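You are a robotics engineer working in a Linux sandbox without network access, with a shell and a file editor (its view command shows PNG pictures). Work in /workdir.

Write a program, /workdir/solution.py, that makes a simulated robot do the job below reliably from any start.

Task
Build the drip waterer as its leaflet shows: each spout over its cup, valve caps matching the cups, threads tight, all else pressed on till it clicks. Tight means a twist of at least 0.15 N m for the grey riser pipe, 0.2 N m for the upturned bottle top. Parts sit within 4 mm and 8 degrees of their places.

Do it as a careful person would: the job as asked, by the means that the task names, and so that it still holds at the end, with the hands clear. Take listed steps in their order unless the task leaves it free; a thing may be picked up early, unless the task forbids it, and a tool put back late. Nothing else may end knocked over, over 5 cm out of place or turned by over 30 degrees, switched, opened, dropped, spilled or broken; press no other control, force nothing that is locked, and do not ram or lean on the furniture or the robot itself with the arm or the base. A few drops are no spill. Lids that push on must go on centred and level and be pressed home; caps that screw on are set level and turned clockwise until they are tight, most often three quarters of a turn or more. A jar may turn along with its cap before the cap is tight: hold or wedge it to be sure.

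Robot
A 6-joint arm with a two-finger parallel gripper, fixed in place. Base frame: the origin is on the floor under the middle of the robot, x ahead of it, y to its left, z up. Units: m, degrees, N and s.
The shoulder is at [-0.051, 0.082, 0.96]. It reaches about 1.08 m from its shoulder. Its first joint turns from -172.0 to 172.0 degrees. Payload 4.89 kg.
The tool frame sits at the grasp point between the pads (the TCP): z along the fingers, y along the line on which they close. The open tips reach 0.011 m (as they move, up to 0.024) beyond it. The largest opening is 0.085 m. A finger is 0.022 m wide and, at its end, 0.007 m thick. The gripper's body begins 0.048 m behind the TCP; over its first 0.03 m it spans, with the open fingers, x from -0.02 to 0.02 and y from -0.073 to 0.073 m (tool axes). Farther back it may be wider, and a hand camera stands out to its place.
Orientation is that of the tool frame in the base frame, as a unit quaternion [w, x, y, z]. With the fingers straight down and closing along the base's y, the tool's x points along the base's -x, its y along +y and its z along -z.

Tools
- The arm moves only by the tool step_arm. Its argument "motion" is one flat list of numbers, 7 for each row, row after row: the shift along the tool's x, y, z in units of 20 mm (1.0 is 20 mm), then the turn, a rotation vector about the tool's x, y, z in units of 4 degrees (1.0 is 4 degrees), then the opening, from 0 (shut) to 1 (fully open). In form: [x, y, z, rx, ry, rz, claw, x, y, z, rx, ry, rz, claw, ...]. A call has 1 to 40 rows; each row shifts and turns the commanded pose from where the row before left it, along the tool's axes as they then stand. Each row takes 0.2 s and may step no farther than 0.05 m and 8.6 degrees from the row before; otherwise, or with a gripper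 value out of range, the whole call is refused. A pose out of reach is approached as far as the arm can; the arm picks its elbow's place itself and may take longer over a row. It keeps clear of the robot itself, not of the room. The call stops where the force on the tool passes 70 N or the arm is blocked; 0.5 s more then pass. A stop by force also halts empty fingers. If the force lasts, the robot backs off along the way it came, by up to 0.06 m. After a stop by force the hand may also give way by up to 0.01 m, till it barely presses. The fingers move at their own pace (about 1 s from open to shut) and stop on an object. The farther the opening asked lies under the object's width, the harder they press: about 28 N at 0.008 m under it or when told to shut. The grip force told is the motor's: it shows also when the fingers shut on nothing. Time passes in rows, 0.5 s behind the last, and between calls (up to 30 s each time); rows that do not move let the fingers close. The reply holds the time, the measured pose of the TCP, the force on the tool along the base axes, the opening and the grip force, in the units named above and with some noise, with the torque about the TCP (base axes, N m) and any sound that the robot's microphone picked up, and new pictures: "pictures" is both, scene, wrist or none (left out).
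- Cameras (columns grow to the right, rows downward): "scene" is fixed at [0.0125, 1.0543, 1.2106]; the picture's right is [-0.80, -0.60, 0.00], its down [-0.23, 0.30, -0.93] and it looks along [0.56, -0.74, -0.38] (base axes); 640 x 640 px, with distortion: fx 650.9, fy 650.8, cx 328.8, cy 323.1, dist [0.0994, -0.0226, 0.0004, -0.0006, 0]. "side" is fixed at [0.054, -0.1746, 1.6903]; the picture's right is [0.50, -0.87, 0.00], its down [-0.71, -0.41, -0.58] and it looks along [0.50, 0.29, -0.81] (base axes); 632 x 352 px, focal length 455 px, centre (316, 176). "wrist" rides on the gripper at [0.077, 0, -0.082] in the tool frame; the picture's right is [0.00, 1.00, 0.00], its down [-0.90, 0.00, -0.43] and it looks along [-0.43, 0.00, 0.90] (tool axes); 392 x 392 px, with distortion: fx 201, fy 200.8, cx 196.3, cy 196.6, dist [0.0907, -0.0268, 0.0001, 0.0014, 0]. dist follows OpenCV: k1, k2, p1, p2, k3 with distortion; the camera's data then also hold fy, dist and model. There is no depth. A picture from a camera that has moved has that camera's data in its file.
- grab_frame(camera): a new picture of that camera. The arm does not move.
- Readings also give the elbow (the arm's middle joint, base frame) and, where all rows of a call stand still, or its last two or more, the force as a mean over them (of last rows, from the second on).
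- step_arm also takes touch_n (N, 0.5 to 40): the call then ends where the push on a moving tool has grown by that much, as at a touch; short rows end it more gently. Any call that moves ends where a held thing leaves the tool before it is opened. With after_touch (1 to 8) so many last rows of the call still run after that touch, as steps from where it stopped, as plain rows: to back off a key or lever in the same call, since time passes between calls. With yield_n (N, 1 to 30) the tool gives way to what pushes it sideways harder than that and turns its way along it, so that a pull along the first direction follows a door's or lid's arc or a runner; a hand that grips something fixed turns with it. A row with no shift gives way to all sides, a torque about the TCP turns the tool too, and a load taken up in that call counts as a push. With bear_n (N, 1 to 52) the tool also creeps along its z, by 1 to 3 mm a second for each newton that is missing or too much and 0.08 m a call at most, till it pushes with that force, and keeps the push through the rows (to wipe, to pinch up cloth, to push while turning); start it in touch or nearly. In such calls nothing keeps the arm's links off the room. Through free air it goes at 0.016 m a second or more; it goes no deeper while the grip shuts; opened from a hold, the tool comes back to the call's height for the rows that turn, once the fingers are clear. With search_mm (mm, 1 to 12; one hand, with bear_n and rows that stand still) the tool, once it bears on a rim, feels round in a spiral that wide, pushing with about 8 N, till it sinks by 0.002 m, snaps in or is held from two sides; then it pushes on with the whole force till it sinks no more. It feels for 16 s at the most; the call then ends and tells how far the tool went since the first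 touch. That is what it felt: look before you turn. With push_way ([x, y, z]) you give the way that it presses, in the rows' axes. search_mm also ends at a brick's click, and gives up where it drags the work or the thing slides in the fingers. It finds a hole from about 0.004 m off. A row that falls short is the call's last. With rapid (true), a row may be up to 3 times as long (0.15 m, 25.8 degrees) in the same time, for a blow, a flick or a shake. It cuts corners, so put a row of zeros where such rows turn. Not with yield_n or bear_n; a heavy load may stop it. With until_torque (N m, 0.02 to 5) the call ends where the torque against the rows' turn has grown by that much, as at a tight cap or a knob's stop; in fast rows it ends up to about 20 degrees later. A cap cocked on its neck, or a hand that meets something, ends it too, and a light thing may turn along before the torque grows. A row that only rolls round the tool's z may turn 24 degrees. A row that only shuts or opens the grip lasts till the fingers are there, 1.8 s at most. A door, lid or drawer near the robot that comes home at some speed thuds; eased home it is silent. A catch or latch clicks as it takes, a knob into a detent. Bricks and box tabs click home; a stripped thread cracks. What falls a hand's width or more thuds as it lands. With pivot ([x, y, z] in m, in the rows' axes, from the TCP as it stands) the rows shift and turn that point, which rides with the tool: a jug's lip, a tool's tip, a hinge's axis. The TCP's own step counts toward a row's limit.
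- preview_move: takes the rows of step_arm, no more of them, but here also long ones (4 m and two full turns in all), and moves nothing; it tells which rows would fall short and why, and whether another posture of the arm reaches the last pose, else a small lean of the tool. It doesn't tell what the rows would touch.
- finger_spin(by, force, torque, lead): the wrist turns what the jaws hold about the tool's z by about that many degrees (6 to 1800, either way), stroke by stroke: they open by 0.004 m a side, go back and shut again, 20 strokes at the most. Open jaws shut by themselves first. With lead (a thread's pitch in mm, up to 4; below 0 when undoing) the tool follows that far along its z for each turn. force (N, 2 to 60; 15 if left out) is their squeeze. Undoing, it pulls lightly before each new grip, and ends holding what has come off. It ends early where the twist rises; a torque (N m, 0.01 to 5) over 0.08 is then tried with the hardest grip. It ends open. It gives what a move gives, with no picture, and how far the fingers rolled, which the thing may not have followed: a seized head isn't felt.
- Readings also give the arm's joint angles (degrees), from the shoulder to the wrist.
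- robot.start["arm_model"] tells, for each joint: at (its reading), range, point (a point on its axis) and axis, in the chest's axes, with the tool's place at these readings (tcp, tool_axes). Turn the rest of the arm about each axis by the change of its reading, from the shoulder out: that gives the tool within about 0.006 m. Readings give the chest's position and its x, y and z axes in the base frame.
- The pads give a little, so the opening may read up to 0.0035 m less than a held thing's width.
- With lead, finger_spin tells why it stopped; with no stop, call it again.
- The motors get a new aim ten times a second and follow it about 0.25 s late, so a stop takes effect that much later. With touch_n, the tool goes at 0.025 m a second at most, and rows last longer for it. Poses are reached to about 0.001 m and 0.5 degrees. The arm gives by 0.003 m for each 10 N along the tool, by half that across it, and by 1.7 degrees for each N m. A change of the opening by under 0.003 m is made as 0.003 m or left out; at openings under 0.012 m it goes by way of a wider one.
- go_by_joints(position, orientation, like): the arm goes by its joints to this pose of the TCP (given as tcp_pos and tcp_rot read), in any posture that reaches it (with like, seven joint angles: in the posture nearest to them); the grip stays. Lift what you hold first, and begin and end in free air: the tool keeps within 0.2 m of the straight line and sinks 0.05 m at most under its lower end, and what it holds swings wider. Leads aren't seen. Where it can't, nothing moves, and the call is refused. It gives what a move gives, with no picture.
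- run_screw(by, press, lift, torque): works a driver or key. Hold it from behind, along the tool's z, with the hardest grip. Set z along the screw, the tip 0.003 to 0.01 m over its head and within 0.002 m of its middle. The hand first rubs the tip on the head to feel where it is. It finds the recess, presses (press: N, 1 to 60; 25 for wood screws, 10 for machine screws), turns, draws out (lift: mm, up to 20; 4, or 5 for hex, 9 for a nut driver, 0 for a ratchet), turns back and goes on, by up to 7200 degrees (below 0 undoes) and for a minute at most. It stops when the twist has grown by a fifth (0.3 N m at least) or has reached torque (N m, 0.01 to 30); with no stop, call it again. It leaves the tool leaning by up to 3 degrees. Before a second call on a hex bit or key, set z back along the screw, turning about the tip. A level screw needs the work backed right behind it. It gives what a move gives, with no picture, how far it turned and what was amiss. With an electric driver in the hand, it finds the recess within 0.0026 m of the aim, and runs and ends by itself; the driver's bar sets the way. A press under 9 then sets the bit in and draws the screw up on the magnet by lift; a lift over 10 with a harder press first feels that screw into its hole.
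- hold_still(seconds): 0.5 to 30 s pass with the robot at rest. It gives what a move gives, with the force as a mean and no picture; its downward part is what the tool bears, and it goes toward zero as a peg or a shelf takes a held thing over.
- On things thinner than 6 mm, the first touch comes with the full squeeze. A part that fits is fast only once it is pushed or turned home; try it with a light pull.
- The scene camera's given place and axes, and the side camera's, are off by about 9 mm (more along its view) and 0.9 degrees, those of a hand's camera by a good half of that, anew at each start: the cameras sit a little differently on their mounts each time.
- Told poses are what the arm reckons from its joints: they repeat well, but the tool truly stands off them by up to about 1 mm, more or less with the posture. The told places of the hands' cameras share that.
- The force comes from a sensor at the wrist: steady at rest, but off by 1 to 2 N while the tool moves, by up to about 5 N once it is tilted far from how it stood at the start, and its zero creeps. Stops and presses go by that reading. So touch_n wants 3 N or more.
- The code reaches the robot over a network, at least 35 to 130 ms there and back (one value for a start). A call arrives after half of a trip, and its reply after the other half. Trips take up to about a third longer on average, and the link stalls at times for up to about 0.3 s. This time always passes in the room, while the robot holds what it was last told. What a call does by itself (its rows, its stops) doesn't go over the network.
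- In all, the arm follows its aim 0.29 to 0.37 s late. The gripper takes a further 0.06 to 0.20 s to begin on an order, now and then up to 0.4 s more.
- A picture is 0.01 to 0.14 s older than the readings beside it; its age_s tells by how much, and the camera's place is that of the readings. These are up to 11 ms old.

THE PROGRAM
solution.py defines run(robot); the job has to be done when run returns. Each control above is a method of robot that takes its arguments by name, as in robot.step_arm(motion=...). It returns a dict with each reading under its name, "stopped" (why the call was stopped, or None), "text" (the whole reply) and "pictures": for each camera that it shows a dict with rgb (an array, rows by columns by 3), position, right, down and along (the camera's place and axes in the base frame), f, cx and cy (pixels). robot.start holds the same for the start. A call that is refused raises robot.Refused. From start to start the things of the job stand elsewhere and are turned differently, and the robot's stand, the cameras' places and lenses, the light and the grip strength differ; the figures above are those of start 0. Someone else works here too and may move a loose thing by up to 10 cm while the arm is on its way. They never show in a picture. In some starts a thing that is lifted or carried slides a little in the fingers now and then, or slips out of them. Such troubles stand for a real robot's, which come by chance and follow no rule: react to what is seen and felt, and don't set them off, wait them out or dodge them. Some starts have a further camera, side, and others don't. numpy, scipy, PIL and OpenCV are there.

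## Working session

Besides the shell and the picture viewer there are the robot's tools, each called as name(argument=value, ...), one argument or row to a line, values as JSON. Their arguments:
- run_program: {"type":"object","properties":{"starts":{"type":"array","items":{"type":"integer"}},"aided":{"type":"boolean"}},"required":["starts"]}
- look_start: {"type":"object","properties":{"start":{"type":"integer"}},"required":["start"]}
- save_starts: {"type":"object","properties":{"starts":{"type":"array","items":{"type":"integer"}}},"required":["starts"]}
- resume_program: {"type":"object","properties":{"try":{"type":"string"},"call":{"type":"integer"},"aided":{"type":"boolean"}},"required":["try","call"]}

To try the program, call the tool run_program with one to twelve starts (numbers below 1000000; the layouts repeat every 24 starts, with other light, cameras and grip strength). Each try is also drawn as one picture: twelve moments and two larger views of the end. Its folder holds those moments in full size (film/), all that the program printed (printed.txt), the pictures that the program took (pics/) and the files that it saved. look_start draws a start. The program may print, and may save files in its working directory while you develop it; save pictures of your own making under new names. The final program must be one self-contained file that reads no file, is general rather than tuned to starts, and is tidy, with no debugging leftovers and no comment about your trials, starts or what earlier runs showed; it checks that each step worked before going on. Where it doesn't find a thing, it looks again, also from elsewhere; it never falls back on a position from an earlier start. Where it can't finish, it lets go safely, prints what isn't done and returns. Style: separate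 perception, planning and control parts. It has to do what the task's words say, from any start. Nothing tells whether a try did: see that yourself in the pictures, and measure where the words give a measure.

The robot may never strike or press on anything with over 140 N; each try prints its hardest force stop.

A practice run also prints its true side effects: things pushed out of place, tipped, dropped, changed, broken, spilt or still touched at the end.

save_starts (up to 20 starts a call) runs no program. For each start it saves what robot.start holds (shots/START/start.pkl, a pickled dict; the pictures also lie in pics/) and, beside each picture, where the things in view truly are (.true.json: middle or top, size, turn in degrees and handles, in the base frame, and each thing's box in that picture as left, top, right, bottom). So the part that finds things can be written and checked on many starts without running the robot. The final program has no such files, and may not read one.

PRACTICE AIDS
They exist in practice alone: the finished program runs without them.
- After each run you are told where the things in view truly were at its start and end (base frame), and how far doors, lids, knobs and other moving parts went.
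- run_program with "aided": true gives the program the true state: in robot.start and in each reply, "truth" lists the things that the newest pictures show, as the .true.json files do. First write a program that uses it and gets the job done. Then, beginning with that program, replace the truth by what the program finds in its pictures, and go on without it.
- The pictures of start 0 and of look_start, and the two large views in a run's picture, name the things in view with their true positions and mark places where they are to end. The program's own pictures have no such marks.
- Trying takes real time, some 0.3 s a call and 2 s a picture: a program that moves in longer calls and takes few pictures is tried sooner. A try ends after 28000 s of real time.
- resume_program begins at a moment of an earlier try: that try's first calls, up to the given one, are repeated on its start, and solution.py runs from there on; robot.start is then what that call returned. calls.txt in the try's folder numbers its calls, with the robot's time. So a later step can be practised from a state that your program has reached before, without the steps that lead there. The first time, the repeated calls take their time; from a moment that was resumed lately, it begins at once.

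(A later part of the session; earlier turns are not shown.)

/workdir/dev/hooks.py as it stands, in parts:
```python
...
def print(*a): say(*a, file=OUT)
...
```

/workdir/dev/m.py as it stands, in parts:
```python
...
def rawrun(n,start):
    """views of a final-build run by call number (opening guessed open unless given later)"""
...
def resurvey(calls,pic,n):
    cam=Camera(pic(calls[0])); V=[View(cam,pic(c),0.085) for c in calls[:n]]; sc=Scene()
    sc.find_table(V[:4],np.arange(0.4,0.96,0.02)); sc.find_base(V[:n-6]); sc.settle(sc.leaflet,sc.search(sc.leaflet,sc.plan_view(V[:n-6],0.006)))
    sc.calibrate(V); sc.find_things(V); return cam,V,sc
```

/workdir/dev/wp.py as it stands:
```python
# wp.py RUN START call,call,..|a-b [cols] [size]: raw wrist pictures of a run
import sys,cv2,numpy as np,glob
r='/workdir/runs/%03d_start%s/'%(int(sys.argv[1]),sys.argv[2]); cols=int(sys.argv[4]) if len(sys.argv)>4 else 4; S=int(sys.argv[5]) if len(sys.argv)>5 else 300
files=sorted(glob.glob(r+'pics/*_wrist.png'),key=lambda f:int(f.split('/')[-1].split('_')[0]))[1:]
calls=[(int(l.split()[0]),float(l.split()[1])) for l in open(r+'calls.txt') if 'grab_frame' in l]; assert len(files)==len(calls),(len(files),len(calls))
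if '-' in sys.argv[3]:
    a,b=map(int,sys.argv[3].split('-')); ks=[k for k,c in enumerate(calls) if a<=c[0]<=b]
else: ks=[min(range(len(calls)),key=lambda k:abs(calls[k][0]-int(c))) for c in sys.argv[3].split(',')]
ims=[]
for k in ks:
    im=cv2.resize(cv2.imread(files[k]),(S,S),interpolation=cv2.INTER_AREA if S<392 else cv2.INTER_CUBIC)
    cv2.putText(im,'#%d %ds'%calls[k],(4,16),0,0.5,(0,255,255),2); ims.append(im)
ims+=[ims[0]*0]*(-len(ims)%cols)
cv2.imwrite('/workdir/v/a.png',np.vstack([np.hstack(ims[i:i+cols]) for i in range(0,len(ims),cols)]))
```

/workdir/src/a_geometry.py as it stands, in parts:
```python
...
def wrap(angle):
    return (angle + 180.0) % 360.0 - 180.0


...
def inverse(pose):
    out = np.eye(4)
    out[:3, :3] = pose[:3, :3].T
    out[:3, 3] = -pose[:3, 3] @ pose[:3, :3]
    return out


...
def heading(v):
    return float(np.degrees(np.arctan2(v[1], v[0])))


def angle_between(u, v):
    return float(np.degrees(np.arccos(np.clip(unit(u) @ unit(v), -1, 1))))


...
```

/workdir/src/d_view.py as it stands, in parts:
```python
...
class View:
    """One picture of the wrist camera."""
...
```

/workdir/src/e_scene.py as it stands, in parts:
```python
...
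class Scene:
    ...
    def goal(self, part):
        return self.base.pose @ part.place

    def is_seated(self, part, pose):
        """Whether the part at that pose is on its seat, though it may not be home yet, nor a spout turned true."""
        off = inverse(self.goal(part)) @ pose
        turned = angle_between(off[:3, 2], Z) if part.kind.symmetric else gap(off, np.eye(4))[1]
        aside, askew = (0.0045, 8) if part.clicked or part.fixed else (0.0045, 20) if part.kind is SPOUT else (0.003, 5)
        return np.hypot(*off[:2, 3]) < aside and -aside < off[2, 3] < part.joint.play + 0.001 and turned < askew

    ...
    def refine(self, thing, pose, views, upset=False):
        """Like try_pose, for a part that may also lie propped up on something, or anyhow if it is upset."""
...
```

View /workdir/v/b.png

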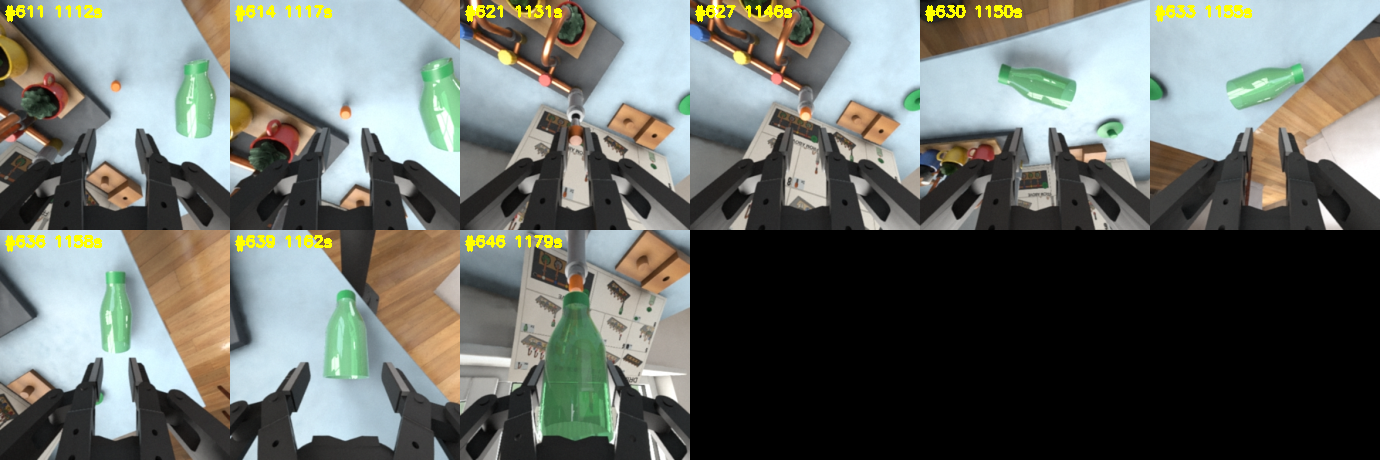

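run_program(
  starts=[185,204,205,206,207,208,209,210,211,212,213,215],
)

```text
start 185: the program ran to its end; ended at 1256 s after 645 calls; force stops 0; side effects: none; picture: runs/048_start185/film.png
truly, at the start (base frame, m): slate waterer base middle [0.564, 0.295, 0.749], turned -92.0 degrees; red succulent cup middle [0.392, 0.275, 0.757], turned 160.0 degrees; orange strainer middle [0.464, 0.533, 0.74], turned -3.0 degrees; blue succulent cup middle [0.411, 0.041, 0.757], turned -124.0 degrees; white succulent cup middle [0.385, 0.529, 0.757], turned -147.0 degrees; yellow succulent cup middle [0.478, 0.795, 0.757], turned 112.0 degrees; blue valve cap middle [0.32, 0.674, 0.73], turned 106.0 degrees; yellow valve cap middle [0.317, 0.191, 0.73], turned -29.0 degrees; copper spout middle [0.592, -0.051, 0.787], turned -170.0 degrees; copper spout middle [0.533, -0.061, 0.787], turned -170.0 degrees; copper spout middle [0.651, -0.04, 0.787], turned -170.0 degrees; white valve cap middle [0.31, 0.13, 0.73], turned 102.0 degrees; copper spout middle [0.711, -0.03, 0.787], turned -170.0 degrees; black drain cap middle [0.757, 0.268, 0.73], turned -101.0 degrees; grey riser pipe middle [0.594, 0.805, 0.735], turned 158.0 degrees; red valve cap middle [0.515, 0.575, 0.73], turned 103.0 degrees
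truly, at the end (base frame, m): slate waterer base middle [0.564, 0.295, 0.749], turned -92.0 degrees; red succulent cup middle [0.519, 0.388, 0.775], turned -150.0 degrees; orange strainer middle [0.627, 0.457, 0.87], turned -25.0 degrees; blue succulent cup middle [0.512, 0.237, 0.775], turned -153.0 degrees; white succulent cup middle [0.51, 0.162, 0.775], turned -150.0 degrees; yellow succulent cup middle [0.515, 0.313, 0.775], turned -149.0 degrees; blue valve cap middle [0.618, 0.237, 0.776], turned 58.0 degrees; yellow valve cap middle [0.621, 0.312, 0.775], turned -34.0 degrees; copper spout middle [0.551, 0.24, 0.82], turned -93.0 degrees; copper spout middle [0.548, 0.165, 0.82], turned -92.0 degrees; copper spout middle [0.555, 0.314, 0.82], turned -91.0 degrees; white valve cap middle [0.615, 0.162, 0.775], turned 105.0 degrees; copper spout middle [0.558, 0.39, 0.82], turned -92.0 degrees; black drain cap middle [0.613, 0.114, 0.775], turned -118.0 degrees; grey riser pipe middle [0.627, 0.457, 0.819], turned 119.0 degrees; red valve cap middle [0.624, 0.387, 0.775], turned 132.0 degrees
The waterer is built.

start 204: the program ran to its end; ended at 1474 s after 751 calls; force stops 0; side effects: none; picture: runs/048_start204/film.png
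truly, at the start (base frame, m): slate waterer base middle [0.699, 0.242, 0.749], turned -93.0 degrees; red succulent cup middle [0.524, 0.025, 0.757], turned 116.0 degrees; orange strainer middle [0.542, 0.581, 0.74], turned 128.0 degrees; blue succulent cup middle [0.571, -0.127, 0.757], turned 129.0 degrees; white succulent cup middle [0.5, 0.466, 0.757], turned -151.0 degrees; yellow succulent cup middle [0.65, 0.578, 0.757], turned -62.0 degrees; blue valve cap middle [0.791, 0.486, 0.73], turned -76.0 degrees; yellow valve cap middle [0.481, 0.305, 0.73], turned 129.0 degrees; copper spout middle [0.849, -0.089, 0.787], turned 177.0 degrees; copper spout middle [0.789, -0.086, 0.787], turned 177.0 degrees; copper spout middle [0.909, -0.092, 0.787], turned 177.0 degrees; white valve cap middle [0.55, 0.268, 0.73], turned 59.0 degrees; copper spout middle [0.969, -0.095, 0.787], turned 177.0 degrees; black drain cap middle [0.554, 0.361, 0.73], turned 140.0 degrees; grey riser pipe middle [0.653, 0.492, 0.735], turned 174.0 degrees; red valve cap middle [0.54, 0.109, 0.73], turned 77.0 degrees
truly, at the end (base frame, m): slate waterer base middle [0.7, 0.242, 0.749], turned -94.0 degrees; red succulent cup middle [0.656, 0.336, 0.775], turned -153.0 degrees; orange strainer middle [0.766, 0.404, 0.87], turned 99.0 degrees; blue succulent cup middle [0.647, 0.185, 0.775], turned -152.0 degrees; white succulent cup middle [0.641, 0.11, 0.775], turned -153.0 degrees; yellow succulent cup middle [0.652, 0.261, 0.775], turned -151.0 degrees; blue valve cap middle [0.752, 0.184, 0.775], turned -120.0 degrees; yellow valve cap middle [0.757, 0.259, 0.775], turned 123.0 degrees; copper spout middle [0.69, 0.263, 0.82], turned -93.0 degrees; copper spout middle [0.695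, 0.339, 0.82], turned -95.0 degrees; copper spout middle [0.686, 0.188, 0.82], turned -94.0 degrees; white valve cap middle [0.747, 0.109, 0.775], turned 40.0 degrees; copper spout middle [0.681, 0.114, 0.82], turned -95.0 degrees; black drain cap middle [0.744, 0.061, 0.774], turned 107.0 degrees; grey riser pipe middle [0.766, 0.403, 0.819], turned -63.0 degrees; red valve cap middle [0.761, 0.334, 0.775], turned 91.0 degrees
white cup: it is no longer where it was
red cup's spout: it slipped out of the fingers
The waterer is built.

start 205: the program ran to its end; ended at 1486 s after 747 calls; force stops 0; side effects: none; picture: runs/048_start205/film.png
truly, at the start (base frame, m): slate waterer base middle [0.613, 0.295, 0.749], turned -91.0 degrees; red succulent cup middle [0.437, 0.051, 0.757], turned 147.0 degrees; orange strainer middle [0.493, 0.633, 0.74], turned -151.0 degrees; blue succulent cup middle [0.436, -0.16, 0.757], turned 136.0 degrees; white succulent cup middle [0.348, 0.413, 0.757], turned -113.0 degrees; yellow succulent cup middle [0.382, 0.613, 0.757], turned -162.0 degrees; blue valve cap middle [0.439, 0.413, 0.73], turned -94.0 degrees; yellow valve cap middle [0.573, 0.052, 0.73], turned -62.0 degrees; copper spout middle [0.62, -0.079, 0.787], turned -178.0 degrees; copper spout middle [0.56, -0.081, 0.787], turned -178.0 degrees; copper spout middle [0.68, -0.078, 0.787], turned -178.0 degrees; white valve cap middle [0.383, 0.21, 0.73], turned 82.0 degrees; copper spout middle [0.74, -0.076, 0.787], turned -178.0 degrees; black drain cap middle [0.46, 0.229, 0.73], turned 105.0 degrees; grey riser pipe middle [0.464, 0.321, 0.735], turned 80.0 degrees; red valve cap middle [0.47, 0.179, 0.73], turned 71.0 degrees
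truly, at the end (base frame, m): slate waterer base middle [0.613, 0.295, 0.749], turned -91.0 degrees; red succulent cup middle [0.565, 0.387, 0.775], turned -151.0 degrees; orange strainer middle [0.672, 0.459, 0.87], turned -168.0 degrees; blue succulent cup middle [0.564, 0.236, 0.775], turned -147.0 degrees; white succulent cup middle [0.561, 0.162, 0.775], turned -152.0 degrees; yellow succulent cup middle [0.565, 0.312, 0.775], turned -149.0 degrees; blue valve cap middle [0.668, 0.239, 0.775], turned -110.0 degrees; yellow valve cap middle [0.67, 0.314, 0.775], turned -34.0 degrees; copper spout middle [0.6, 0.165, 0.82], turned -91.0 degrees; copper spout middle [0.602, 0.24, 0.82], turned -91.0 degrees; copper spout middle [0.603, 0.316, 0.82], turned -92.0 degrees; white valve cap middle [0.667, 0.164, 0.775], turned 72.0 degrees; copper spout middle [0.605, 0.391, 0.82], turned -92.0 degrees; black drain cap middle [0.666, 0.116, 0.774], turned 49.0 degrees; grey riser pipe middle [0.672, 0.459, 0.819], turned -172.0 degrees; red valve cap middle [0.671, 0.389, 0.775], turned 86.0 degrees
red valve cap: the fingers did not get hold of it
blue cup's spout: it slipped out of the fingers
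blue cup's spout: the arm finds no way there
white cup's spout: it slipped out of the fingers
The waterer is built.

start 206: the program ran to its end; ended at 1267 s after 660 calls; force stops 0; side effects: none; picture: runs/048_start206/film.png
truly, at the start (base frame, m): slate waterer base middle [0.708, 0.233, 0.749], turned -88.0 degrees; red succulent cup middle [0.561, 0.066, 0.757], turned -58.0 degrees; orange strainer middle [0.577, 0.516, 0.74], turned 65.0 degrees; blue succulent cup middle [0.562, -0.07, 0.757], turned 150.0 degrees; white succulent cup middle [0.462, 0.168, 0.757], turned -84.0 degrees; yellow succulent cup middle [0.567, 0.699, 0.757], turned -33.0 degrees; blue valve cap middle [0.507, 0.471, 0.73], turned 37.0 degrees; yellow valve cap middle [0.838, 0.135, 0.73], turned 72.0 degrees; copper spout middle [0.762, -0.126, 0.787], turned -162.0 degrees; copper spout middle [0.705, -0.145, 0.787], turned -162.0 degrees; copper spout middle [0.819, -0.107, 0.787], turned -162.0 degrees; white valve cap middle [0.588, 0.208, 0.73], turned 27.0 degrees; copper spout middle [0.876, -0.088, 0.787], turned -162.0 degrees; black drain cap middle [0.53, 0.224, 0.73], turned -4.0 degrees; grey riser pipe middle [0.479, 0.342, 0.735], turned 130.0 degrees; red valve cap middle [0.586, 0.288, 0.73], turned 156.0 degrees
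truly, at the end (base frame, m): slate waterer base middle [0.708, 0.233, 0.749], turned -88.0 degrees; red succulent cup middle [0.655, 0.321, 0.775], turned -150.0 degrees; orange strainer middle [0.757, 0.4, 0.87], turned 44.0 degrees; blue succulent cup middle [0.661, 0.172, 0.775], turned -146.0 degrees; white succulent cup middle [0.663, 0.096, 0.775], turned -149.0 degrees; yellow succulent cup middle [0.657, 0.246, 0.775], turned -149.0 degrees; blue valve cap middle [0.765, 0.18, 0.775], turned 12.0 degrees; yellow valve cap middle [0.763, 0.255, 0.775], turned 69.0 degrees; copper spout middle [0.699, 0.177, 0.82], turned -87.0 degrees; copper spout middle [0.702, 0.102, 0.82], turned -87.0 degrees; copper spout middle [0.696, 0.251, 0.82], turned -86.0 degrees; white valve cap middle [0.768, 0.105, 0.775], turned 28.0 degrees; copper spout middle [0.694, 0.326, 0.82], turned -87.0 degrees; black drain cap middle [0.77, 0.057, 0.774], turned -6.0 degrees; grey riser pipe middle [0.758, 0.399, 0.819], turned 166.0 degrees; red valve cap middle [0.76, 0.329, 0.775], turned 152.0 degrees
yellow cup: it is no longer where it was
The waterer is built.

start 207: the program ran to its end; ended at 1334 s after 652 calls; force stops 0; side effects: none; picture: runs/048_start207/film.png
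truly, at the start (base frame, m): slate waterer base middle [0.655, 0.32, 0.749], turned -93.0 degrees; red succulent cup middle [0.474, 0.113, 0.757], turned 81.0 degrees; orange strainer middle [0.4, 0.742, 0.74], turned -58.0 degrees; blue succulent cup middle [0.885, 0.274, 0.757], turned -5.0 degrees; white succulent cup middle [0.5, 0.588, 0.757], turned 0.0 degrees; yellow succulent cup middle [0.616, 0.578, 0.757], turned 94.0 degrees; blue valve cap middle [0.449, 0.408, 0.73], turned 150.0 degrees; yellow valve cap middle [0.503, 0.484, 0.73], turned 171.0 degrees; copper spout middle [0.662, -0.004, 0.787], turned -174.0 degrees; copper spout middle [0.602, -0.011, 0.787], turned -174.0 degrees; copper spout middle [0.721, 0.003, 0.787], turned -174.0 degrees; white valve cap middle [0.495, 0.365, 0.73], turned 92.0 degrees; copper spout middle [0.781, 0.01, 0.787], turned -174.0 degrees; black drain cap middle [0.856, 0.339, 0.73], turned -27.0 degrees; grey riser pipe middle [0.595, 0.836, 0.735], turned -118.0 degrees; red valve cap middle [0.453, 0.713, 0.73], turned 151.0 degrees
truly, at the end (base frame, m): slate waterer base middle [0.655, 0.32, 0.749], turned -93.0 degrees; red succulent cup middle [0.61, 0.413, 0.775], turned -151.0 degrees; orange strainer middle [0.719, 0.482, 0.87], turned -79.0 degrees; blue succulent cup middle [0.604, 0.262, 0.775], turned -153.0 degrees; white succulent cup middle [0.6, 0.189, 0.775], turned -154.0 degrees; yellow succulent cup middle [0.607, 0.338, 0.775], turned -149.0 degrees; blue valve cap middle [0.708, 0.262, 0.775], turned 130.0 degrees; yellow valve cap middle [0.712, 0.337, 0.775], turned 152.0 degrees; copper spout middle [0.642, 0.266, 0.82], turned -93.0 degrees; copper spout middle [0.638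, 0.191, 0.82], turned -93.0 degrees; copper spout middle [0.645, 0.34, 0.82], turned -93.0 degrees; white valve cap middle [0.705, 0.187, 0.775], turned 62.0 degrees; copper spout middle [0.649, 0.415, 0.82], turned -92.0 degrees; black drain cap middle [0.703, 0.14, 0.774], turned -41.0 degrees; grey riser pipe middle [0.719, 0.482, 0.819], turned -50.0 degrees; red valve cap middle [0.715, 0.412, 0.775], turned 130.0 degrees
The waterer is built.

start 208: the program ran to its end; ended at 9154 s after 4420 calls; force stops 2, the hardest at 86 N; side effects: dw cup0 on the floor; dw cup3 on the floor; picture: runs/048_start208/film.png
truly, at the start (base frame, m): slate waterer base middle [0.562, 0.215, 0.749], turned -90.0 degrees; red succulent cup middle [0.775, 0.091, 0.757], turned 52.0 degrees; orange strainer middle [0.492, 0.729, 0.74], turned -52.0 degrees; blue succulent cup middle [0.407, -0.017, 0.757], turned -160.0 degrees; white succulent cup middle [0.456, 0.527, 0.757], turned -133.0 degrees; yellow succulent cup middle [0.349, 0.606, 0.757], turned -88.0 degrees; blue valve cap middle [0.431, 0.323, 0.73], turned -103.0 degrees; yellow valve cap middle [0.416, 0.094, 0.73], turned 69.0 degrees; copper spout middle [0.615, -0.104, 0.787], turned -173.0 degrees; copper spout middle [0.556, -0.112, 0.787], turned -173.0 degrees; copper spout middle [0.675, -0.097, 0.787], turned -173.0 degrees; white valve cap middle [0.31, 0.445, 0.73], turned -19.0 degrees; copper spout middle [0.734, -0.089, 0.787], turned -173.0 degrees; black drain cap middle [0.325, -0.045, 0.73], turned -70.0 degrees; grey riser pipe middle [0.416, 0.412, 0.735], turned -102.0 degrees; red valve cap middle [0.322, 0.38, 0.73], turned -136.0 degrees
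truly, at the end (base frame, m): slate waterer base middle [0.512, 0.213, 0.749], turned -98.0 degrees; red succulent cup middle [-0.236, 0.608, 0.022], turned 152.0 degrees; orange strainer middle [0.492, 0.729, 0.74], turned -52.0 degrees; blue succulent cup middle [0.578, -0.301, 0.742], turned 60.0 degrees; white succulent cup middle [0.163, 0.369, 0.022], turned 107.0 degrees; yellow succulent cup middle [0.374, 0.516, 0.742], turned 148.0 degrees; blue valve cap middle [0.559, 0.15, 0.775], turned -98.0 degrees; yellow valve cap middle [0.57, 0.225, 0.775], turned 87.0 degrees; copper spout middle [0.493, 0.159, 0.82], turned -97.0 degrees; copper spout middle [0.483, 0.085, 0.82], turned -98.0 degrees; copper spout middle [0.504, 0.234, 0.82], turned -99.0 degrees; white valve cap middle [0.549, 0.076, 0.775], turned -68.0 degrees; copper spout middle [0.515, 0.308, 0.82], turned -98.0 degrees; black drain cap middle [0.542, 0.029, 0.774], turned -73.0 degrees; grey riser pipe middle [0.591, 0.368, 0.819], turned -53.0 degrees; red valve cap middle [0.581, 0.299, 0.775], turned -172.0 degrees
riser pipe: it is not to be seen in its place
riser pipe: it does not slide onto its seat
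riser pipe: it slipped out of the fingers
riser pipe: it is no longer where it was
riser pipe: the arm was stopped on its way
riser pipe: the fingers met something
riser pipe: the fingers met something
red cup: there is no way to take it
red cup: there is no way to take it
red cup: there is no way to take it
red cup: there is no way to take it
red cup: there is no way to take it
red cup: it is not to be found
red cup: it is not to be found
yellow cup: it can't be stood up
yellow cup: it can't be stood up
yellow cup: it can't be stood up
yellow cup: it can't be stood up
yellow cup: it can't be stood up
yellow cup: it can't be stood up
yellow cup: it can't be stood up
blue cup: it can't be stood up
blue cup: it can't be stood up
blue cup: it can't be stood up
blue cup: it can't be stood up
blue cup: it can't be stood up
Not done: red cup, yellow cup, blue cup, white cup, red valve cap, yellow valve cap, blue valve cap, white valve cap, red cup's spout, yellow cup's spout, blue cup's spout, white cup's spout, drain cap, riser pipe, strainer, bottle top, lid

start 209: the program ran to its end; ended at 1512 s after 787 calls; force stops 0; side effects: none; picture: runs/048_start209/film.png
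truly, at the start (base frame, m): slate waterer base middle [0.564, 0.295, 0.749], turned -92.0 degrees; red succulent cup middle [0.392, 0.275, 0.757], turned 160.0 degrees; orange strainer middle [0.464, 0.533, 0.74], turned -3.0 degrees; blue succulent cup middle [0.411, 0.041, 0.757], turned -124.0 degrees; white succulent cup middle [0.385, 0.529, 0.757], turned -147.0 degrees; yellow succulent cup middle [0.478, 0.795, 0.757], turned 112.0 degrees; blue valve cap middle [0.32, 0.674, 0.73], turned 106.0 degrees; yellow valve cap middle [0.317, 0.191, 0.73], turned -29.0 degrees; copper spout middle [0.592, -0.051, 0.787], turned -170.0 degrees; copper spout middle [0.533, -0.061, 0.787], turned -170.0 degrees; copper spout middle [0.651, -0.04, 0.787], turned -170.0 degrees; white valve cap middle [0.31, 0.13, 0.73], turned 102.0 degrees; copper spout middle [0.711, -0.03, 0.787], turned -170.0 degrees; black drain cap middle [0.757, 0.268, 0.73], turned -101.0 degrees; grey riser pipe middle [0.594, 0.805, 0.735], turned 158.0 degrees; red valve cap middle [0.515, 0.575, 0.73], turned 103.0 degrees
truly, at the end (base frame, m): slate waterer base middle [0.564, 0.295, 0.749], turned -92.0 degrees; red succulent cup middle [0.518, 0.388, 0.775], turned -152.0 degrees; orange strainer middle [0.627, 0.457, 0.87], turned -32.0 degrees; blue succulent cup middle [0.513, 0.238, 0.775], turned -154.0 degrees; white succulent cup middle [0.509, 0.163, 0.775], turned -151.0 degrees; yellow succulent cup middle [0.516, 0.312, 0.775], turned -150.0 degrees; blue valve cap middle [0.618, 0.238, 0.775], turned 67.0 degrees; yellow valve cap middle [0.621, 0.313, 0.775], turned -23.0 degrees; copper spout middle [0.555, 0.316, 0.82], turned -93.0 degrees; copper spout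 middle [0.552, 0.241, 0.82], turned -93.0 degrees; copper spout middle [0.558, 0.391, 0.82], turned -92.0 degrees; white valve cap middle [0.615, 0.163, 0.775], turned 99.0 degrees; copper spout middle [0.549, 0.165, 0.82], turned -91.0 degrees; black drain cap middle [0.613, 0.115, 0.774], turned -117.0 degrees; grey riser pipe middle [0.627, 0.458, 0.819], turned -39.0 degrees; red valve cap middle [0.624, 0.388, 0.775], turned 143.0 degrees
blue valve cap: it is no longer where it was
red cup's spout: it slipped out of the fingers
red cup's spout: there is no way to take it
The waterer is built.

start 210: the program ran to its end; ended at 1231 s after 658 calls; force stops 0; side effects: none; picture: runs/048_start210/film.png
truly, at the start (base frame, m): slate waterer base middle [0.552, 0.406, 0.749], turned -86.0 degrees; red succulent cup middle [0.354, 0.432, 0.757], turned 125.0 degrees; orange strainer middle [0.649, 0.636, 0.74], turned 89.0 degrees; blue succulent cup middle [0.333, 0.108, 0.757], turned -112.0 degrees; white succulent cup middle [0.391, 0.704, 0.757], turned 141.0 degrees; yellow succulent cup middle [0.496, 0.681, 0.757], turned -177.0 degrees; blue valve cap middle [0.352, 0.601, 0.73], turned 45.0 degrees; yellow valve cap middle [0.42, 0.127, 0.73], turned -19.0 degrees; copper spout middle [0.657, 0.03, 0.787], turned -151.0 degrees; copper spout middle [0.604, 0.001, 0.787], turned -151.0 degrees; copper spout middle [0.709, 0.059, 0.787], turned -151.0 degrees; white valve cap middle [0.396, 0.202, 0.73], turned 141.0 degrees; copper spout middle [0.761, 0.089, 0.787], turned -151.0 degrees; black drain cap middle [0.424, 0.423, 0.73], turned -17.0 degrees; grey riser pipe middle [0.54, 0.837, 0.735], turned 43.0 degrees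; red valve cap middle [0.345, 0.513, 0.73], turned -141.0 degrees
truly, at the end (base frame, m): slate waterer base middle [0.553, 0.406, 0.749], turned -86.0 degrees; red succulent cup middle [0.498, 0.493, 0.775], turned -145.0 degrees; orange strainer middle [0.598, 0.575, 0.87], turned 128.0 degrees; blue succulent cup middle [0.507, 0.345, 0.775], turned -149.0 degrees; white succulent cup middle [0.512, 0.269, 0.775], turned -145.0 degrees; yellow succulent cup middle [0.502, 0.42, 0.775], turned -147.0 degrees; blue valve cap middle [0.612, 0.355, 0.775], turned 19.0 degrees; yellow valve cap middle [0.608, 0.43, 0.775], turned 18.0 degrees; copper spout middle [0.541, 0.426, 0.82], turned -87.0 degrees; copper spout middle [0.536, 0.5, 0.82], turned -85.0 degrees; copper spout middle [0.546, 0.351, 0.82], turned -86.0 degrees; white valve cap middle [0.617, 0.28, 0.775], turned 146.0 degrees; copper spout middle [0.551, 0.276, 0.82], turned -86.0 degrees; black drain cap middle [0.62, 0.232, 0.774], turned -30.0 degrees; grey riser pipe middle [0.598, 0.575, 0.819], turned -169.0 degrees; red valve cap middle [0.603, 0.505, 0.775], turned -156.0 degrees
yellow cup: it is no longer where it was
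The waterer is built.

start 211: the program ran to its end; ended at 1290 s after 650 calls; force stops 0; side effects: none; picture: runs/048_start211/film.png
truly, at the start (base frame, m): slate waterer base middle [0.523, 0.38, 0.749], turned -90.0 degrees; red succulent cup middle [0.34, 0.245, 0.757], turned -25.0 degrees; orange strainer middle [0.408, 0.698, 0.728], turned -141.0 degrees; blue succulent cup middle [0.309, 0.031, 0.757], turned -133.0 degrees; white succulent cup middle [0.382, 0.655, 0.757], turned -138.0 degrees; yellow succulent cup middle [0.493, 0.915, 0.757], turned 148.0 degrees; blue valve cap middle [0.349, 0.528, 0.73], turned 19.0 degrees; yellow valve cap middle [0.332, 0.424, 0.73], turned -32.0 degrees; copper spout middle [0.558, 0.024, 0.787], turned -173.0 degrees; copper spout middle [0.499, 0.017, 0.787], turned -173.0 degrees; copper spout middle [0.618, 0.031, 0.787], turned -173.0 degrees; white valve cap middle [0.272, 0.423, 0.73], turned -59.0 degrees; copper spout middle [0.678, 0.039, 0.787], turned -173.0 degrees; black drain cap middle [0.415, 0.447, 0.73], turned -98.0 degrees; grey riser pipe middle [0.334, 0.83, 0.735], turned -177.0 degrees; red valve cap middle [0.34, 0.751, 0.73], turned 162.0 degrees
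truly, at the end (base frame, m): slate waterer base middle [0.522, 0.381, 0.749], turned -90.0 degrees; red succulent cup middle [0.473, 0.472, 0.775], turned -151.0 degrees; orange strainer middle [0.578, 0.545, 0.87], turned 37.0 degrees; blue succulent cup middle [0.473, 0.321, 0.775], turned -151.0 degrees; white succulent cup middle [0.471, 0.247, 0.775], turned -149.0 degrees; yellow succulent cup middle [0.473, 0.396, 0.775], turned -148.0 degrees; blue valve cap middle [0.578, 0.326, 0.775], turned -12.0 degrees; yellow valve cap middle [0.578, 0.401, 0.775], turned -47.0 degrees; copper spout middle [0.512, 0.326, 0.82], turned -90.0 degrees; copper spout middle [0.512, 0.25, 0.82], turned -90.0 degrees; copper spout middle [0.512, 0.4, 0.82], turned -89.0 degrees; white valve cap middle [0.578, 0.251, 0.775], turned -89.0 degrees; copper spout middle [0.512, 0.475, 0.82], turned -89.0 degrees; black drain cap middle [0.578, 0.203, 0.774], turned -53.0 degrees; grey riser pipe middle [0.578, 0.546, 0.819], turned -43.0 degrees; red valve cap middle [0.578, 0.476, 0.775], turned 176.0 degrees
The waterer is built.

start 212: the program ran to its end; ended at 1573 s after 849 calls; force stops 0; side effects: none; picture: runs/048_start212/film.png
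truly, at the start (base frame, m): slate waterer base middle [0.612, 0.348, 0.749], turned -178.0 degrees; red succulent cup middle [0.327, 0.436, 0.757], turned 75.0 degrees; orange strainer middle [0.397, 0.594, 0.74], turned 77.0 degrees; blue succulent cup middle [0.397, -0.037, 0.757], turned -163.0 degrees; white succulent cup middle [0.33, 0.554, 0.757], turned -66.0 degrees; yellow succulent cup middle [0.39, 0.896, 0.757], turned 16.0 degrees; blue valve cap middle [0.544, 0.584, 0.73], turned 26.0 degrees; yellow valve cap middle [0.498, 0.588, 0.73], turned -15.0 degrees; copper spout middle [0.588, 0.106, 0.787], turned -164.0 degrees; copper spout middle [0.53, 0.089, 0.787], turned -164.0 degrees; copper spout middle [0.645, 0.123, 0.787], turned -164.0 degrees; white valve cap middle [0.259, 0.703, 0.73], turned -128.0 degrees; copper spout middle [0.703, 0.14, 0.787], turned -164.0 degrees; black drain cap middle [0.274, 0.084, 0.73], turned 89.0 degrees; grey riser pipe middle [0.42, 0.806, 0.735], turned 7.0 degrees; red valve cap middle [0.318, 0.35, 0.73], turned 55.0 degrees
truly, at the end (base frame, m): slate waterer base middle [0.576, 0.345, 0.749], turned -178.0 degrees; red succulent cup middle [0.665, 0.397, 0.775], turned 121.0 degrees; orange strainer middle [0.742, 0.294, 0.87], turned 35.0 degrees; blue succulent cup middle [0.515, 0.394, 0.775], turned 121.0 degrees; white succulent cup middle [0.44, 0.392, 0.775], turned 124.0 degrees; yellow succulent cup middle [0.59, 0.396, 0.775], turned 120.0 degrees; blue valve cap middle [0.522, 0.288, 0.775], turned 33.0 degrees; yellow valve cap middle [0.597, 0.29, 0.775], turned 3.0 degrees; copper spout middle [0.596, 0.356, 0.82], turned -179.0 degrees; copper spout middle [0.671, 0.358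, 0.82], turned -179.0 degrees; copper spout middle [0.52, 0.354, 0.82], turned -178.0 degrees; white valve cap middle [0.447, 0.286, 0.775], turned -150.0 degrees; copper spout middle [0.445, 0.352, 0.82], turned -178.0 degrees; black drain cap middle [0.399, 0.285, 0.774], turned 11.0 degrees; grey riser pipe middle [0.742, 0.294, 0.819], turned -97.0 degrees; red valve cap middle [0.672, 0.292, 0.775], turned 59.0 degrees
red cup: it is no longer where it was
white cup: it is not to be seen in its place
The waterer is built.

start 213: the program ran to its end; ended at 1402 s after 689 calls; force stops 0; side effects: none; picture: runs/048_start213/film.png
truly, at the start (base frame, m): slate waterer base middle [0.555, 0.35, 0.749], turned -90.0 degrees; red succulent cup middle [0.348, 0.159, 0.757], turned 12.0 degrees; orange strainer middle [0.532, 0.774, 0.74], turned -139.0 degrees; blue succulent cup middle [0.36, -0.045, 0.757], turned 172.0 degrees; white succulent cup middle [0.402, 0.589, 0.757], turned -149.0 degrees; yellow succulent cup middle [0.513, 0.648, 0.757], turned -109.0 degrees; blue valve cap middle [0.348, 0.27, 0.73], turned 57.0 degrees; yellow valve cap middle [0.444, 0.28, 0.73], turned 99.0 degrees; copper spout middle [0.606, -0.015, 0.787], turned 177.0 degrees; copper spout middle [0.546, -0.012, 0.787], turned 177.0 degrees; copper spout middle [0.665, -0.019, 0.787], turned 177.0 degrees; white valve cap middle [0.376, 0.513, 0.73], turned -31.0 degrees; copper spout middle [0.725, -0.022, 0.787], turned 177.0 degrees; black drain cap middle [0.693, 0.216, 0.73], turned 135.0 degrees; grey riser pipe middle [0.387, 0.447, 0.735], turned 4.0 degrees; red valve cap middle [0.393, 0.678, 0.73], turned -71.0 degrees
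truly, at the end (base frame, m): slate waterer base middle [0.556, 0.35, 0.749], turned -90.0 degrees; red succulent cup middle [0.506, 0.441, 0.775], turned -153.0 degrees; orange strainer middle [0.613, 0.516, 0.87], turned -164.0 degrees; blue succulent cup middle [0.506, 0.291, 0.775], turned -149.0 degrees; white succulent cup middle [0.505, 0.216, 0.775], turned -149.0 degrees; yellow succulent cup middle [0.506, 0.366, 0.775], turned -151.0 degrees; blue valve cap middle [0.611, 0.295, 0.775], turned 45.0 degrees; yellow valve cap middle [0.612, 0.37, 0.775], turned -55.0 degrees; copper spout middle [0.545, 0.295, 0.82], turned -90.0 degrees; copper spout middle [0.544, 0.22, 0.82], turned -90.0 degrees; copper spout middle [0.545, 0.37, 0.82], turned -90.0 degrees; white valve cap middle [0.611, 0.22, 0.775], turned -66.0 degrees; copper spout middle [0.545, 0.445, 0.82], turned -90.0 degrees; black drain cap middle [0.611, 0.172, 0.774], turned 118.0 degrees; grey riser pipe middle [0.612, 0.515, 0.819], turned -173.0 degrees; red valve cap middle [0.612, 0.445, 0.775], turned -92.0 degrees
The waterer is built.

start 215: the program ran to its end; ended at 1369 s after 657 calls; force stops 0; side effects: none; picture: runs/048_start215/film.png
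truly, at the start (base frame, m): slate waterer base middle [0.723, 0.199, 0.749], turned -177.0 degrees; red succulent cup middle [0.474, 0.038, 0.757], turned 12.0 degrees; orange strainer middle [0.512, 0.526, 0.728], turned 74.0 degrees; blue succulent cup middle [0.46, -0.062, 0.757], turned 147.0 degrees; white succulent cup middle [0.442, 0.557, 0.757], turned -141.0 degrees; yellow succulent cup middle [0.519, 0.41, 0.757], turned -26.0 degrees; blue valve cap middle [0.721, 0.449, 0.73], turned 98.0 degrees; yellow valve cap middle [0.801, 0.077, 0.73], turned 128.0 degrees; copper spout middle [0.667, -0.051, 0.787], turned -179.0 degrees; copper spout middle [0.607, -0.052, 0.787], turned -179.0 degrees; copper spout middle [0.727, -0.05, 0.787], turned -179.0 degrees; white valve cap middle [0.517, 0.502, 0.73], turned -8.0 degrees; copper spout middle [0.787, -0.049, 0.787], turned -179.0 degrees; black drain cap middle [0.697, 0.324, 0.73], turned 35.0 degrees; grey riser pipe middle [0.638, 0.427, 0.735], turned 103.0 degrees; red valve cap middle [0.507, 0.634, 0.73], turned -162.0 degrees
truly, at the end (base frame, m): slate waterer base middle [0.686, 0.196, 0.749], turned -178.0 degrees; red succulent cup middle [0.775, 0.248, 0.775], turned 122.0 degrees; orange strainer middle [0.852, 0.146, 0.87], turned -111.0 degrees; blue succulent cup middle [0.626, 0.243, 0.775], turned 123.0 degrees; white succulent cup middle [0.55, 0.242, 0.775], turned 122.0 degrees; yellow succulent cup middle [0.699, 0.247, 0.775], turned 122.0 degrees; blue valve cap middle [0.633, 0.138, 0.775], turned 37.0 degrees; yellow valve cap middle [0.708, 0.141, 0.775], turned 106.0 degrees; copper spout middle [0.631, 0.205, 0.82], turned -178.0 degrees; copper spout middle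 [0.556, 0.202, 0.82], turned -178.0 degrees; copper spout middle [0.705, 0.208, 0.82], turned -177.0 degrees; white valve cap middle [0.558, 0.136, 0.775], turned -158.0 degrees; copper spout middle [0.78, 0.21, 0.82], turned -178.0 degrees; black drain cap middle [0.51, 0.134, 0.774], turned 98.0 degrees; grey riser pipe middle [0.853, 0.146, 0.819], turned -152.0 degrees; red valve cap middle [0.783, 0.144, 0.775], turned 52.0 degrees
The waterer is built.
```

```bash
cd /workdir && cmp solution.py /tmp/final_v3.py && echo "solution.py = v3"; awk '$2>880 && $2<1300 {printf "%s/%d%s ", $1, $2, substr($4,1,1)} END {print ""}' runs/048_start208/calls.txt
```

```text
solution.py = v3
484/881s 485/882s 486/883s 487/886s 488/887s 489/887p 490/888s 491/888g 492/890s 493/894s 494/895s 495/897s 496/899s 497/900s 498/902s 499/904s 500/905s 501/906s 502/909s 503/910s 504/911s 505/913s 506/915s 507/916s 508/918s 509/919s 510/921s 511/923s 512/924s 513/925s 514/928s 515/929s 516/930s 517/932s 518/934s 519/935s 520/938s 521/940s 522/942s 523/942p 524/951s 525/954s 526/956s 527/965s 528/967s 529/975s 530/977s 531/989s 532/991s 533/1000s 534/1001s 535/1012s 536/1013s 537/1022s 538/1023s 539/1030s 540/1031s 541/1032s 542/1033s 543/1034s 544/1036s 545/1037s 546/1038s 547/1040s 548/1040g 549/1040p 550/1042s 551/1042g 552/1042p 553/1047s 554/1048g 555/1048p 556/1051s 557/1051g 558/1053s 559/1053p 560/1057s 561/1057g 562/1057p 563/1062s 564/1062g 565/1062p 566/1065s 567/1065g 568/1067p 569/1069s 570/1069g 571/1070s 572/1074s 573/1075s 574/1077s 575/1077p 576/1078s 577/1078g 578/1080s 579/1081s 580/1082s 581/1083s 582/1085s 583/1086s 584/1087s 585/1089s 586/1090s 587/1091s 588/1094s 589/1095s 590/1096s 591/1099s 592/1100s 593/1101s 594/1104s 595/1105s 596/1106s 597/1108s 598/1109s 599/1110s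 600/1112s 601/1114s 602/1114p 603/1115s 604/1115g 605/1117s 606/1121s 607/1123s 608/1124s 609/1126s 610/1127s 611/1128s 612/1130s 613/1131s 614/1133s 615/1135s 616/1136s 617/1137s 618/1139s 619/1140s 620/1142s 621/1144s 622/1146s 623/1147s 624/1149s 625/1150s 626/1151s 627/1153s 628/1154s 629/1156s 630/1158s 631/1159s 632/1160s 633/1162s 634/1163s 635/1164s 636/1166s 637/1167s 638/1168s 639/1171s 640/1173s 641/1174s 642/1175s 643/1177s 644/1178s 645/1180s 646/1181s 647/1182s 648/1184s 649/1185s 650/1186p 651/1187s 652/1187g 653/1188s 654/1193s 655/1194s 656/1195s 657/1197s 658/1198s 659/1199s 660/1202s 661/1203s 662/1204s 663/1206s 664/1208s 665/1209s 666/1211s 667/1213s 668/1214s 669/1216s 670/1217s 671/1218s 672/1220s 673/1222s 674/1223s 675/1225s 676/1226s 677/1227s 678/1230s 679/1231s 680/1232s 681/1234s 682/1235s 683/1236s 684/1239s 685/1240s 686/1241s 687/1243s 688/1244s 689/1245s 690/1247s 691/1248s 692/1250s 693/1251s 694/1253s 695/1254s 696/1256s 697/1257s 698/1258s 699/1260s 700/1261s 701/1262s 702/1265s 703/1266s 704/1267s 705/1270s 706/1271s 707/1272s 708/1274s 709/1275s 710/1276s 711/1278s 712/1279s 713/1280s 714/1282s 715/1283s 716/1284s 717/1286s 718/1288s 719/1289s 720/1290p 721/1294s 722/1295s 723/1296s 724/1298s 725/1298p 
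```

View /workdir/runs/048_start208/film.png

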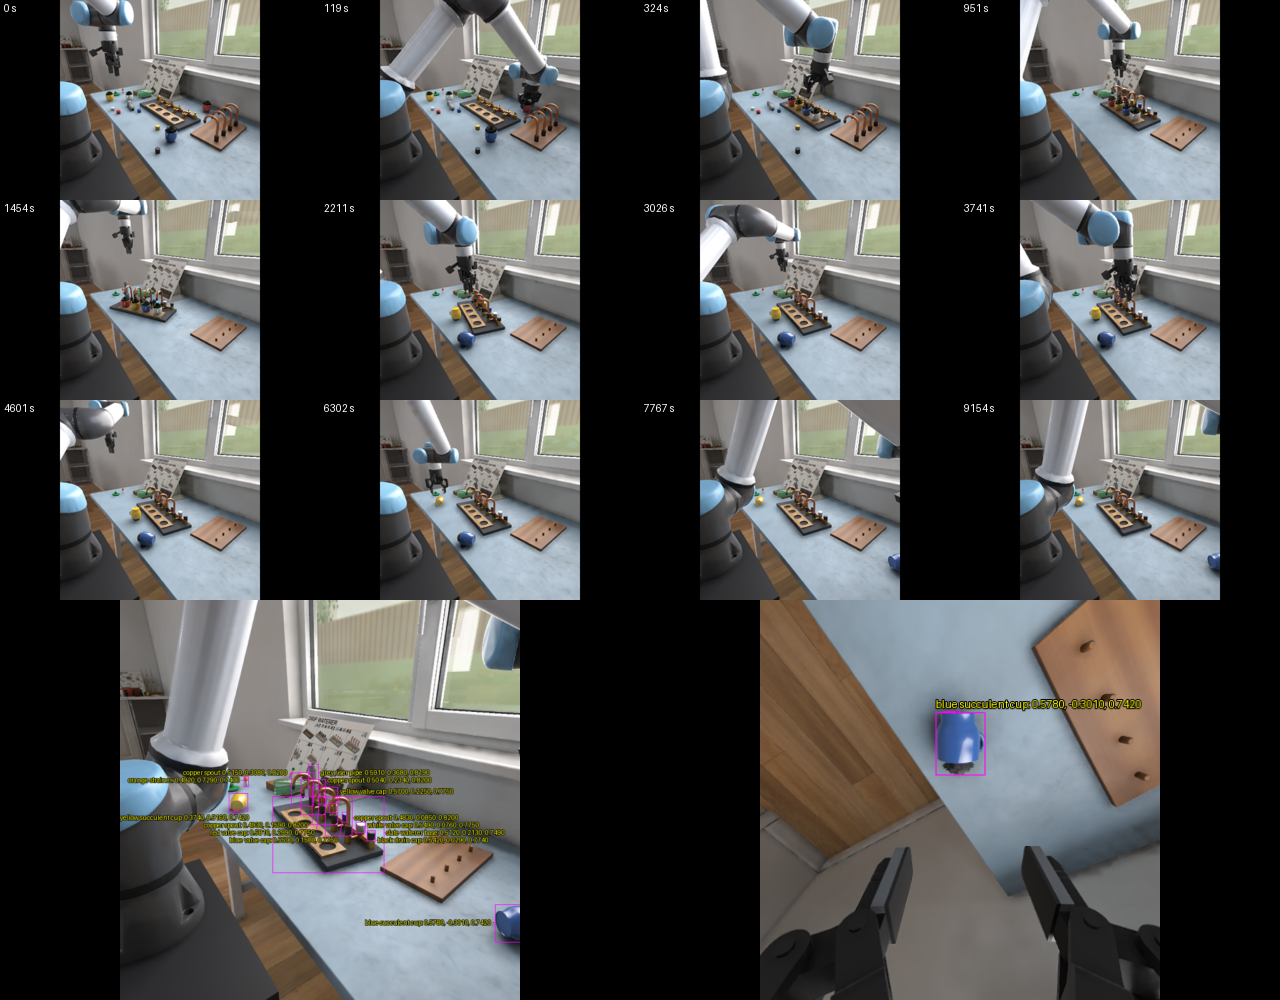

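```bash
cd /workdir && python dev/wp.py 48 208 491,548,551,554,557,561,564,567,570,577,604,652 4 320
```

```text
(no output)
```

View /workdir/v/a.png

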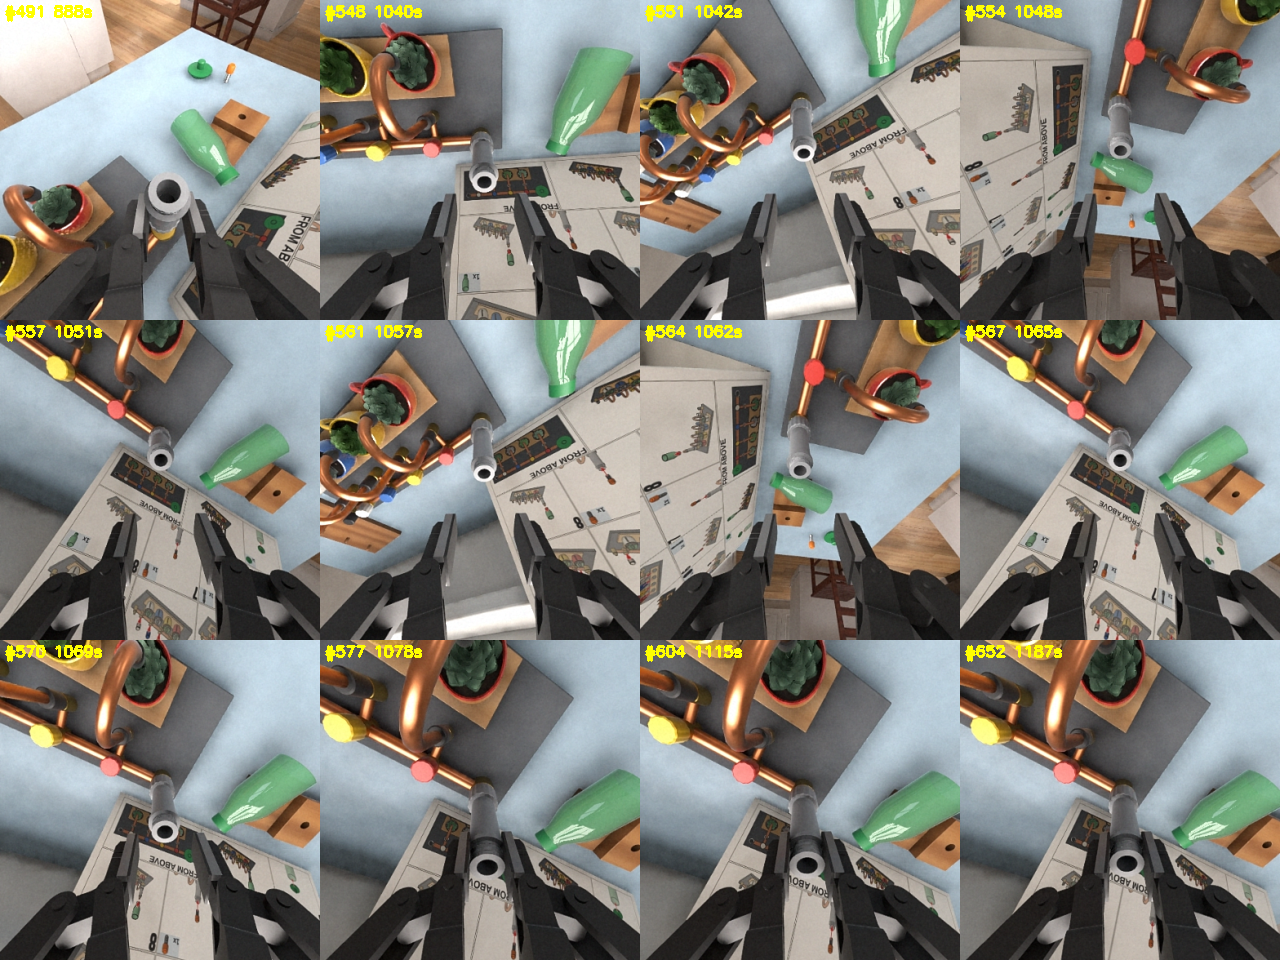

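```bash
cd /workdir && cat > dev/u4.py <<'E'
exec(open('/workdir/dev/m.py').read())
calls,pic=rawrun(48,208)
print(calls[:26])
n=sum(c<=62 for c in calls)
cam,V,sc=resurvey(calls,pic,n)
print('base',sc.base.pose[:3,3],heading(sc.base.pose[:3,0]),sc.base.quality)
for p in sc.parts[:13]: p.pose=sc.goal(p); p.fixed=True
pipe=sc.parts[13]; pipe.pose=sc.goal(pipe)
op={491:0.024}
W={c:View(cam,pic(c),op.get(c,0.042)) for c in (491,548,551,554,557,561,564,567,570)}
pickle.dump((sc.base.pose,),open('/tmp/b208.pkl','wb'))
for cs in ((491,),(548,),(551,554,557),(561,564,567)):
    vs=[W[c] for c in cs]
    q,pose,_=sc.refine(sc.base,sc.base.pose,vs)
    print(cs,'base',round(q,2),((pose-sc.base.pose)[:3,3]*1000).round(1),round(wrap(heading(pose[:3,0])-heading(sc.base.pose[:3,0])),2),'stud moved',((pose@pipe.place-sc.goal(pipe))[:3,3]*1000).round(1))
    if cs!=(491,):
        for up in (False,True):
            q,pp,_=sc.refine(pipe,sc.goal(pipe),vs,up); off=inverse(sc.goal(pipe))@pp
            print('   pipe',round(q,2),((pp-sc.goal(pipe))[:3,3]*1000).round(1),round(angle_between(off[:3,2],Z),1), sc.is_seated(pipe,pp))
E
python dev/u4.py
```

```text
[5, 8, 11, 14, 17, 20, 23, 26, 29, 32, 35, 38, 41, 44, 47, 50, 53, 56, 59, 62, 65, 68, 71, 74, 82, 89]
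base [0.5619 0.2146 0.7196] -89.67859624469433 0.7653044480288745
(491,) base 0.31 [2.  0.7 0. ] 0.94 stud moved [-0.7  1.6  0. ]
(548,) base 0.64 [ 1.6 -0.2  0. ] -0.52 stud moved [ 3.1 -0.7  0. ]
   pipe 0.51 [ 2.6 -0.6  1.9] 0.0 True
   pipe 0.51 [ 2.6 -0.6  1.9] 0.0 True
(551, 554, 557) base 0.64 [ 1.4 -0.4  0. ] -0.49 stud moved [ 2.9 -0.9  0. ]
   pipe 0.64 [ 3.1 -1.   0.9] 0.0 False
   pipe 0.64 [ 3.1 -1.   0.9] 0.0 False
(561, 564, 567) base 0.65 [ 1.6 -0.5  0. ] -0.49 stud moved [ 3. -1.  0.]
   pipe 0.63 [ 2.9 -0.9  0.9] 0.0 False
   pipe 0.63 [ 2.9 -0.9  0.9] 0.0 False
```

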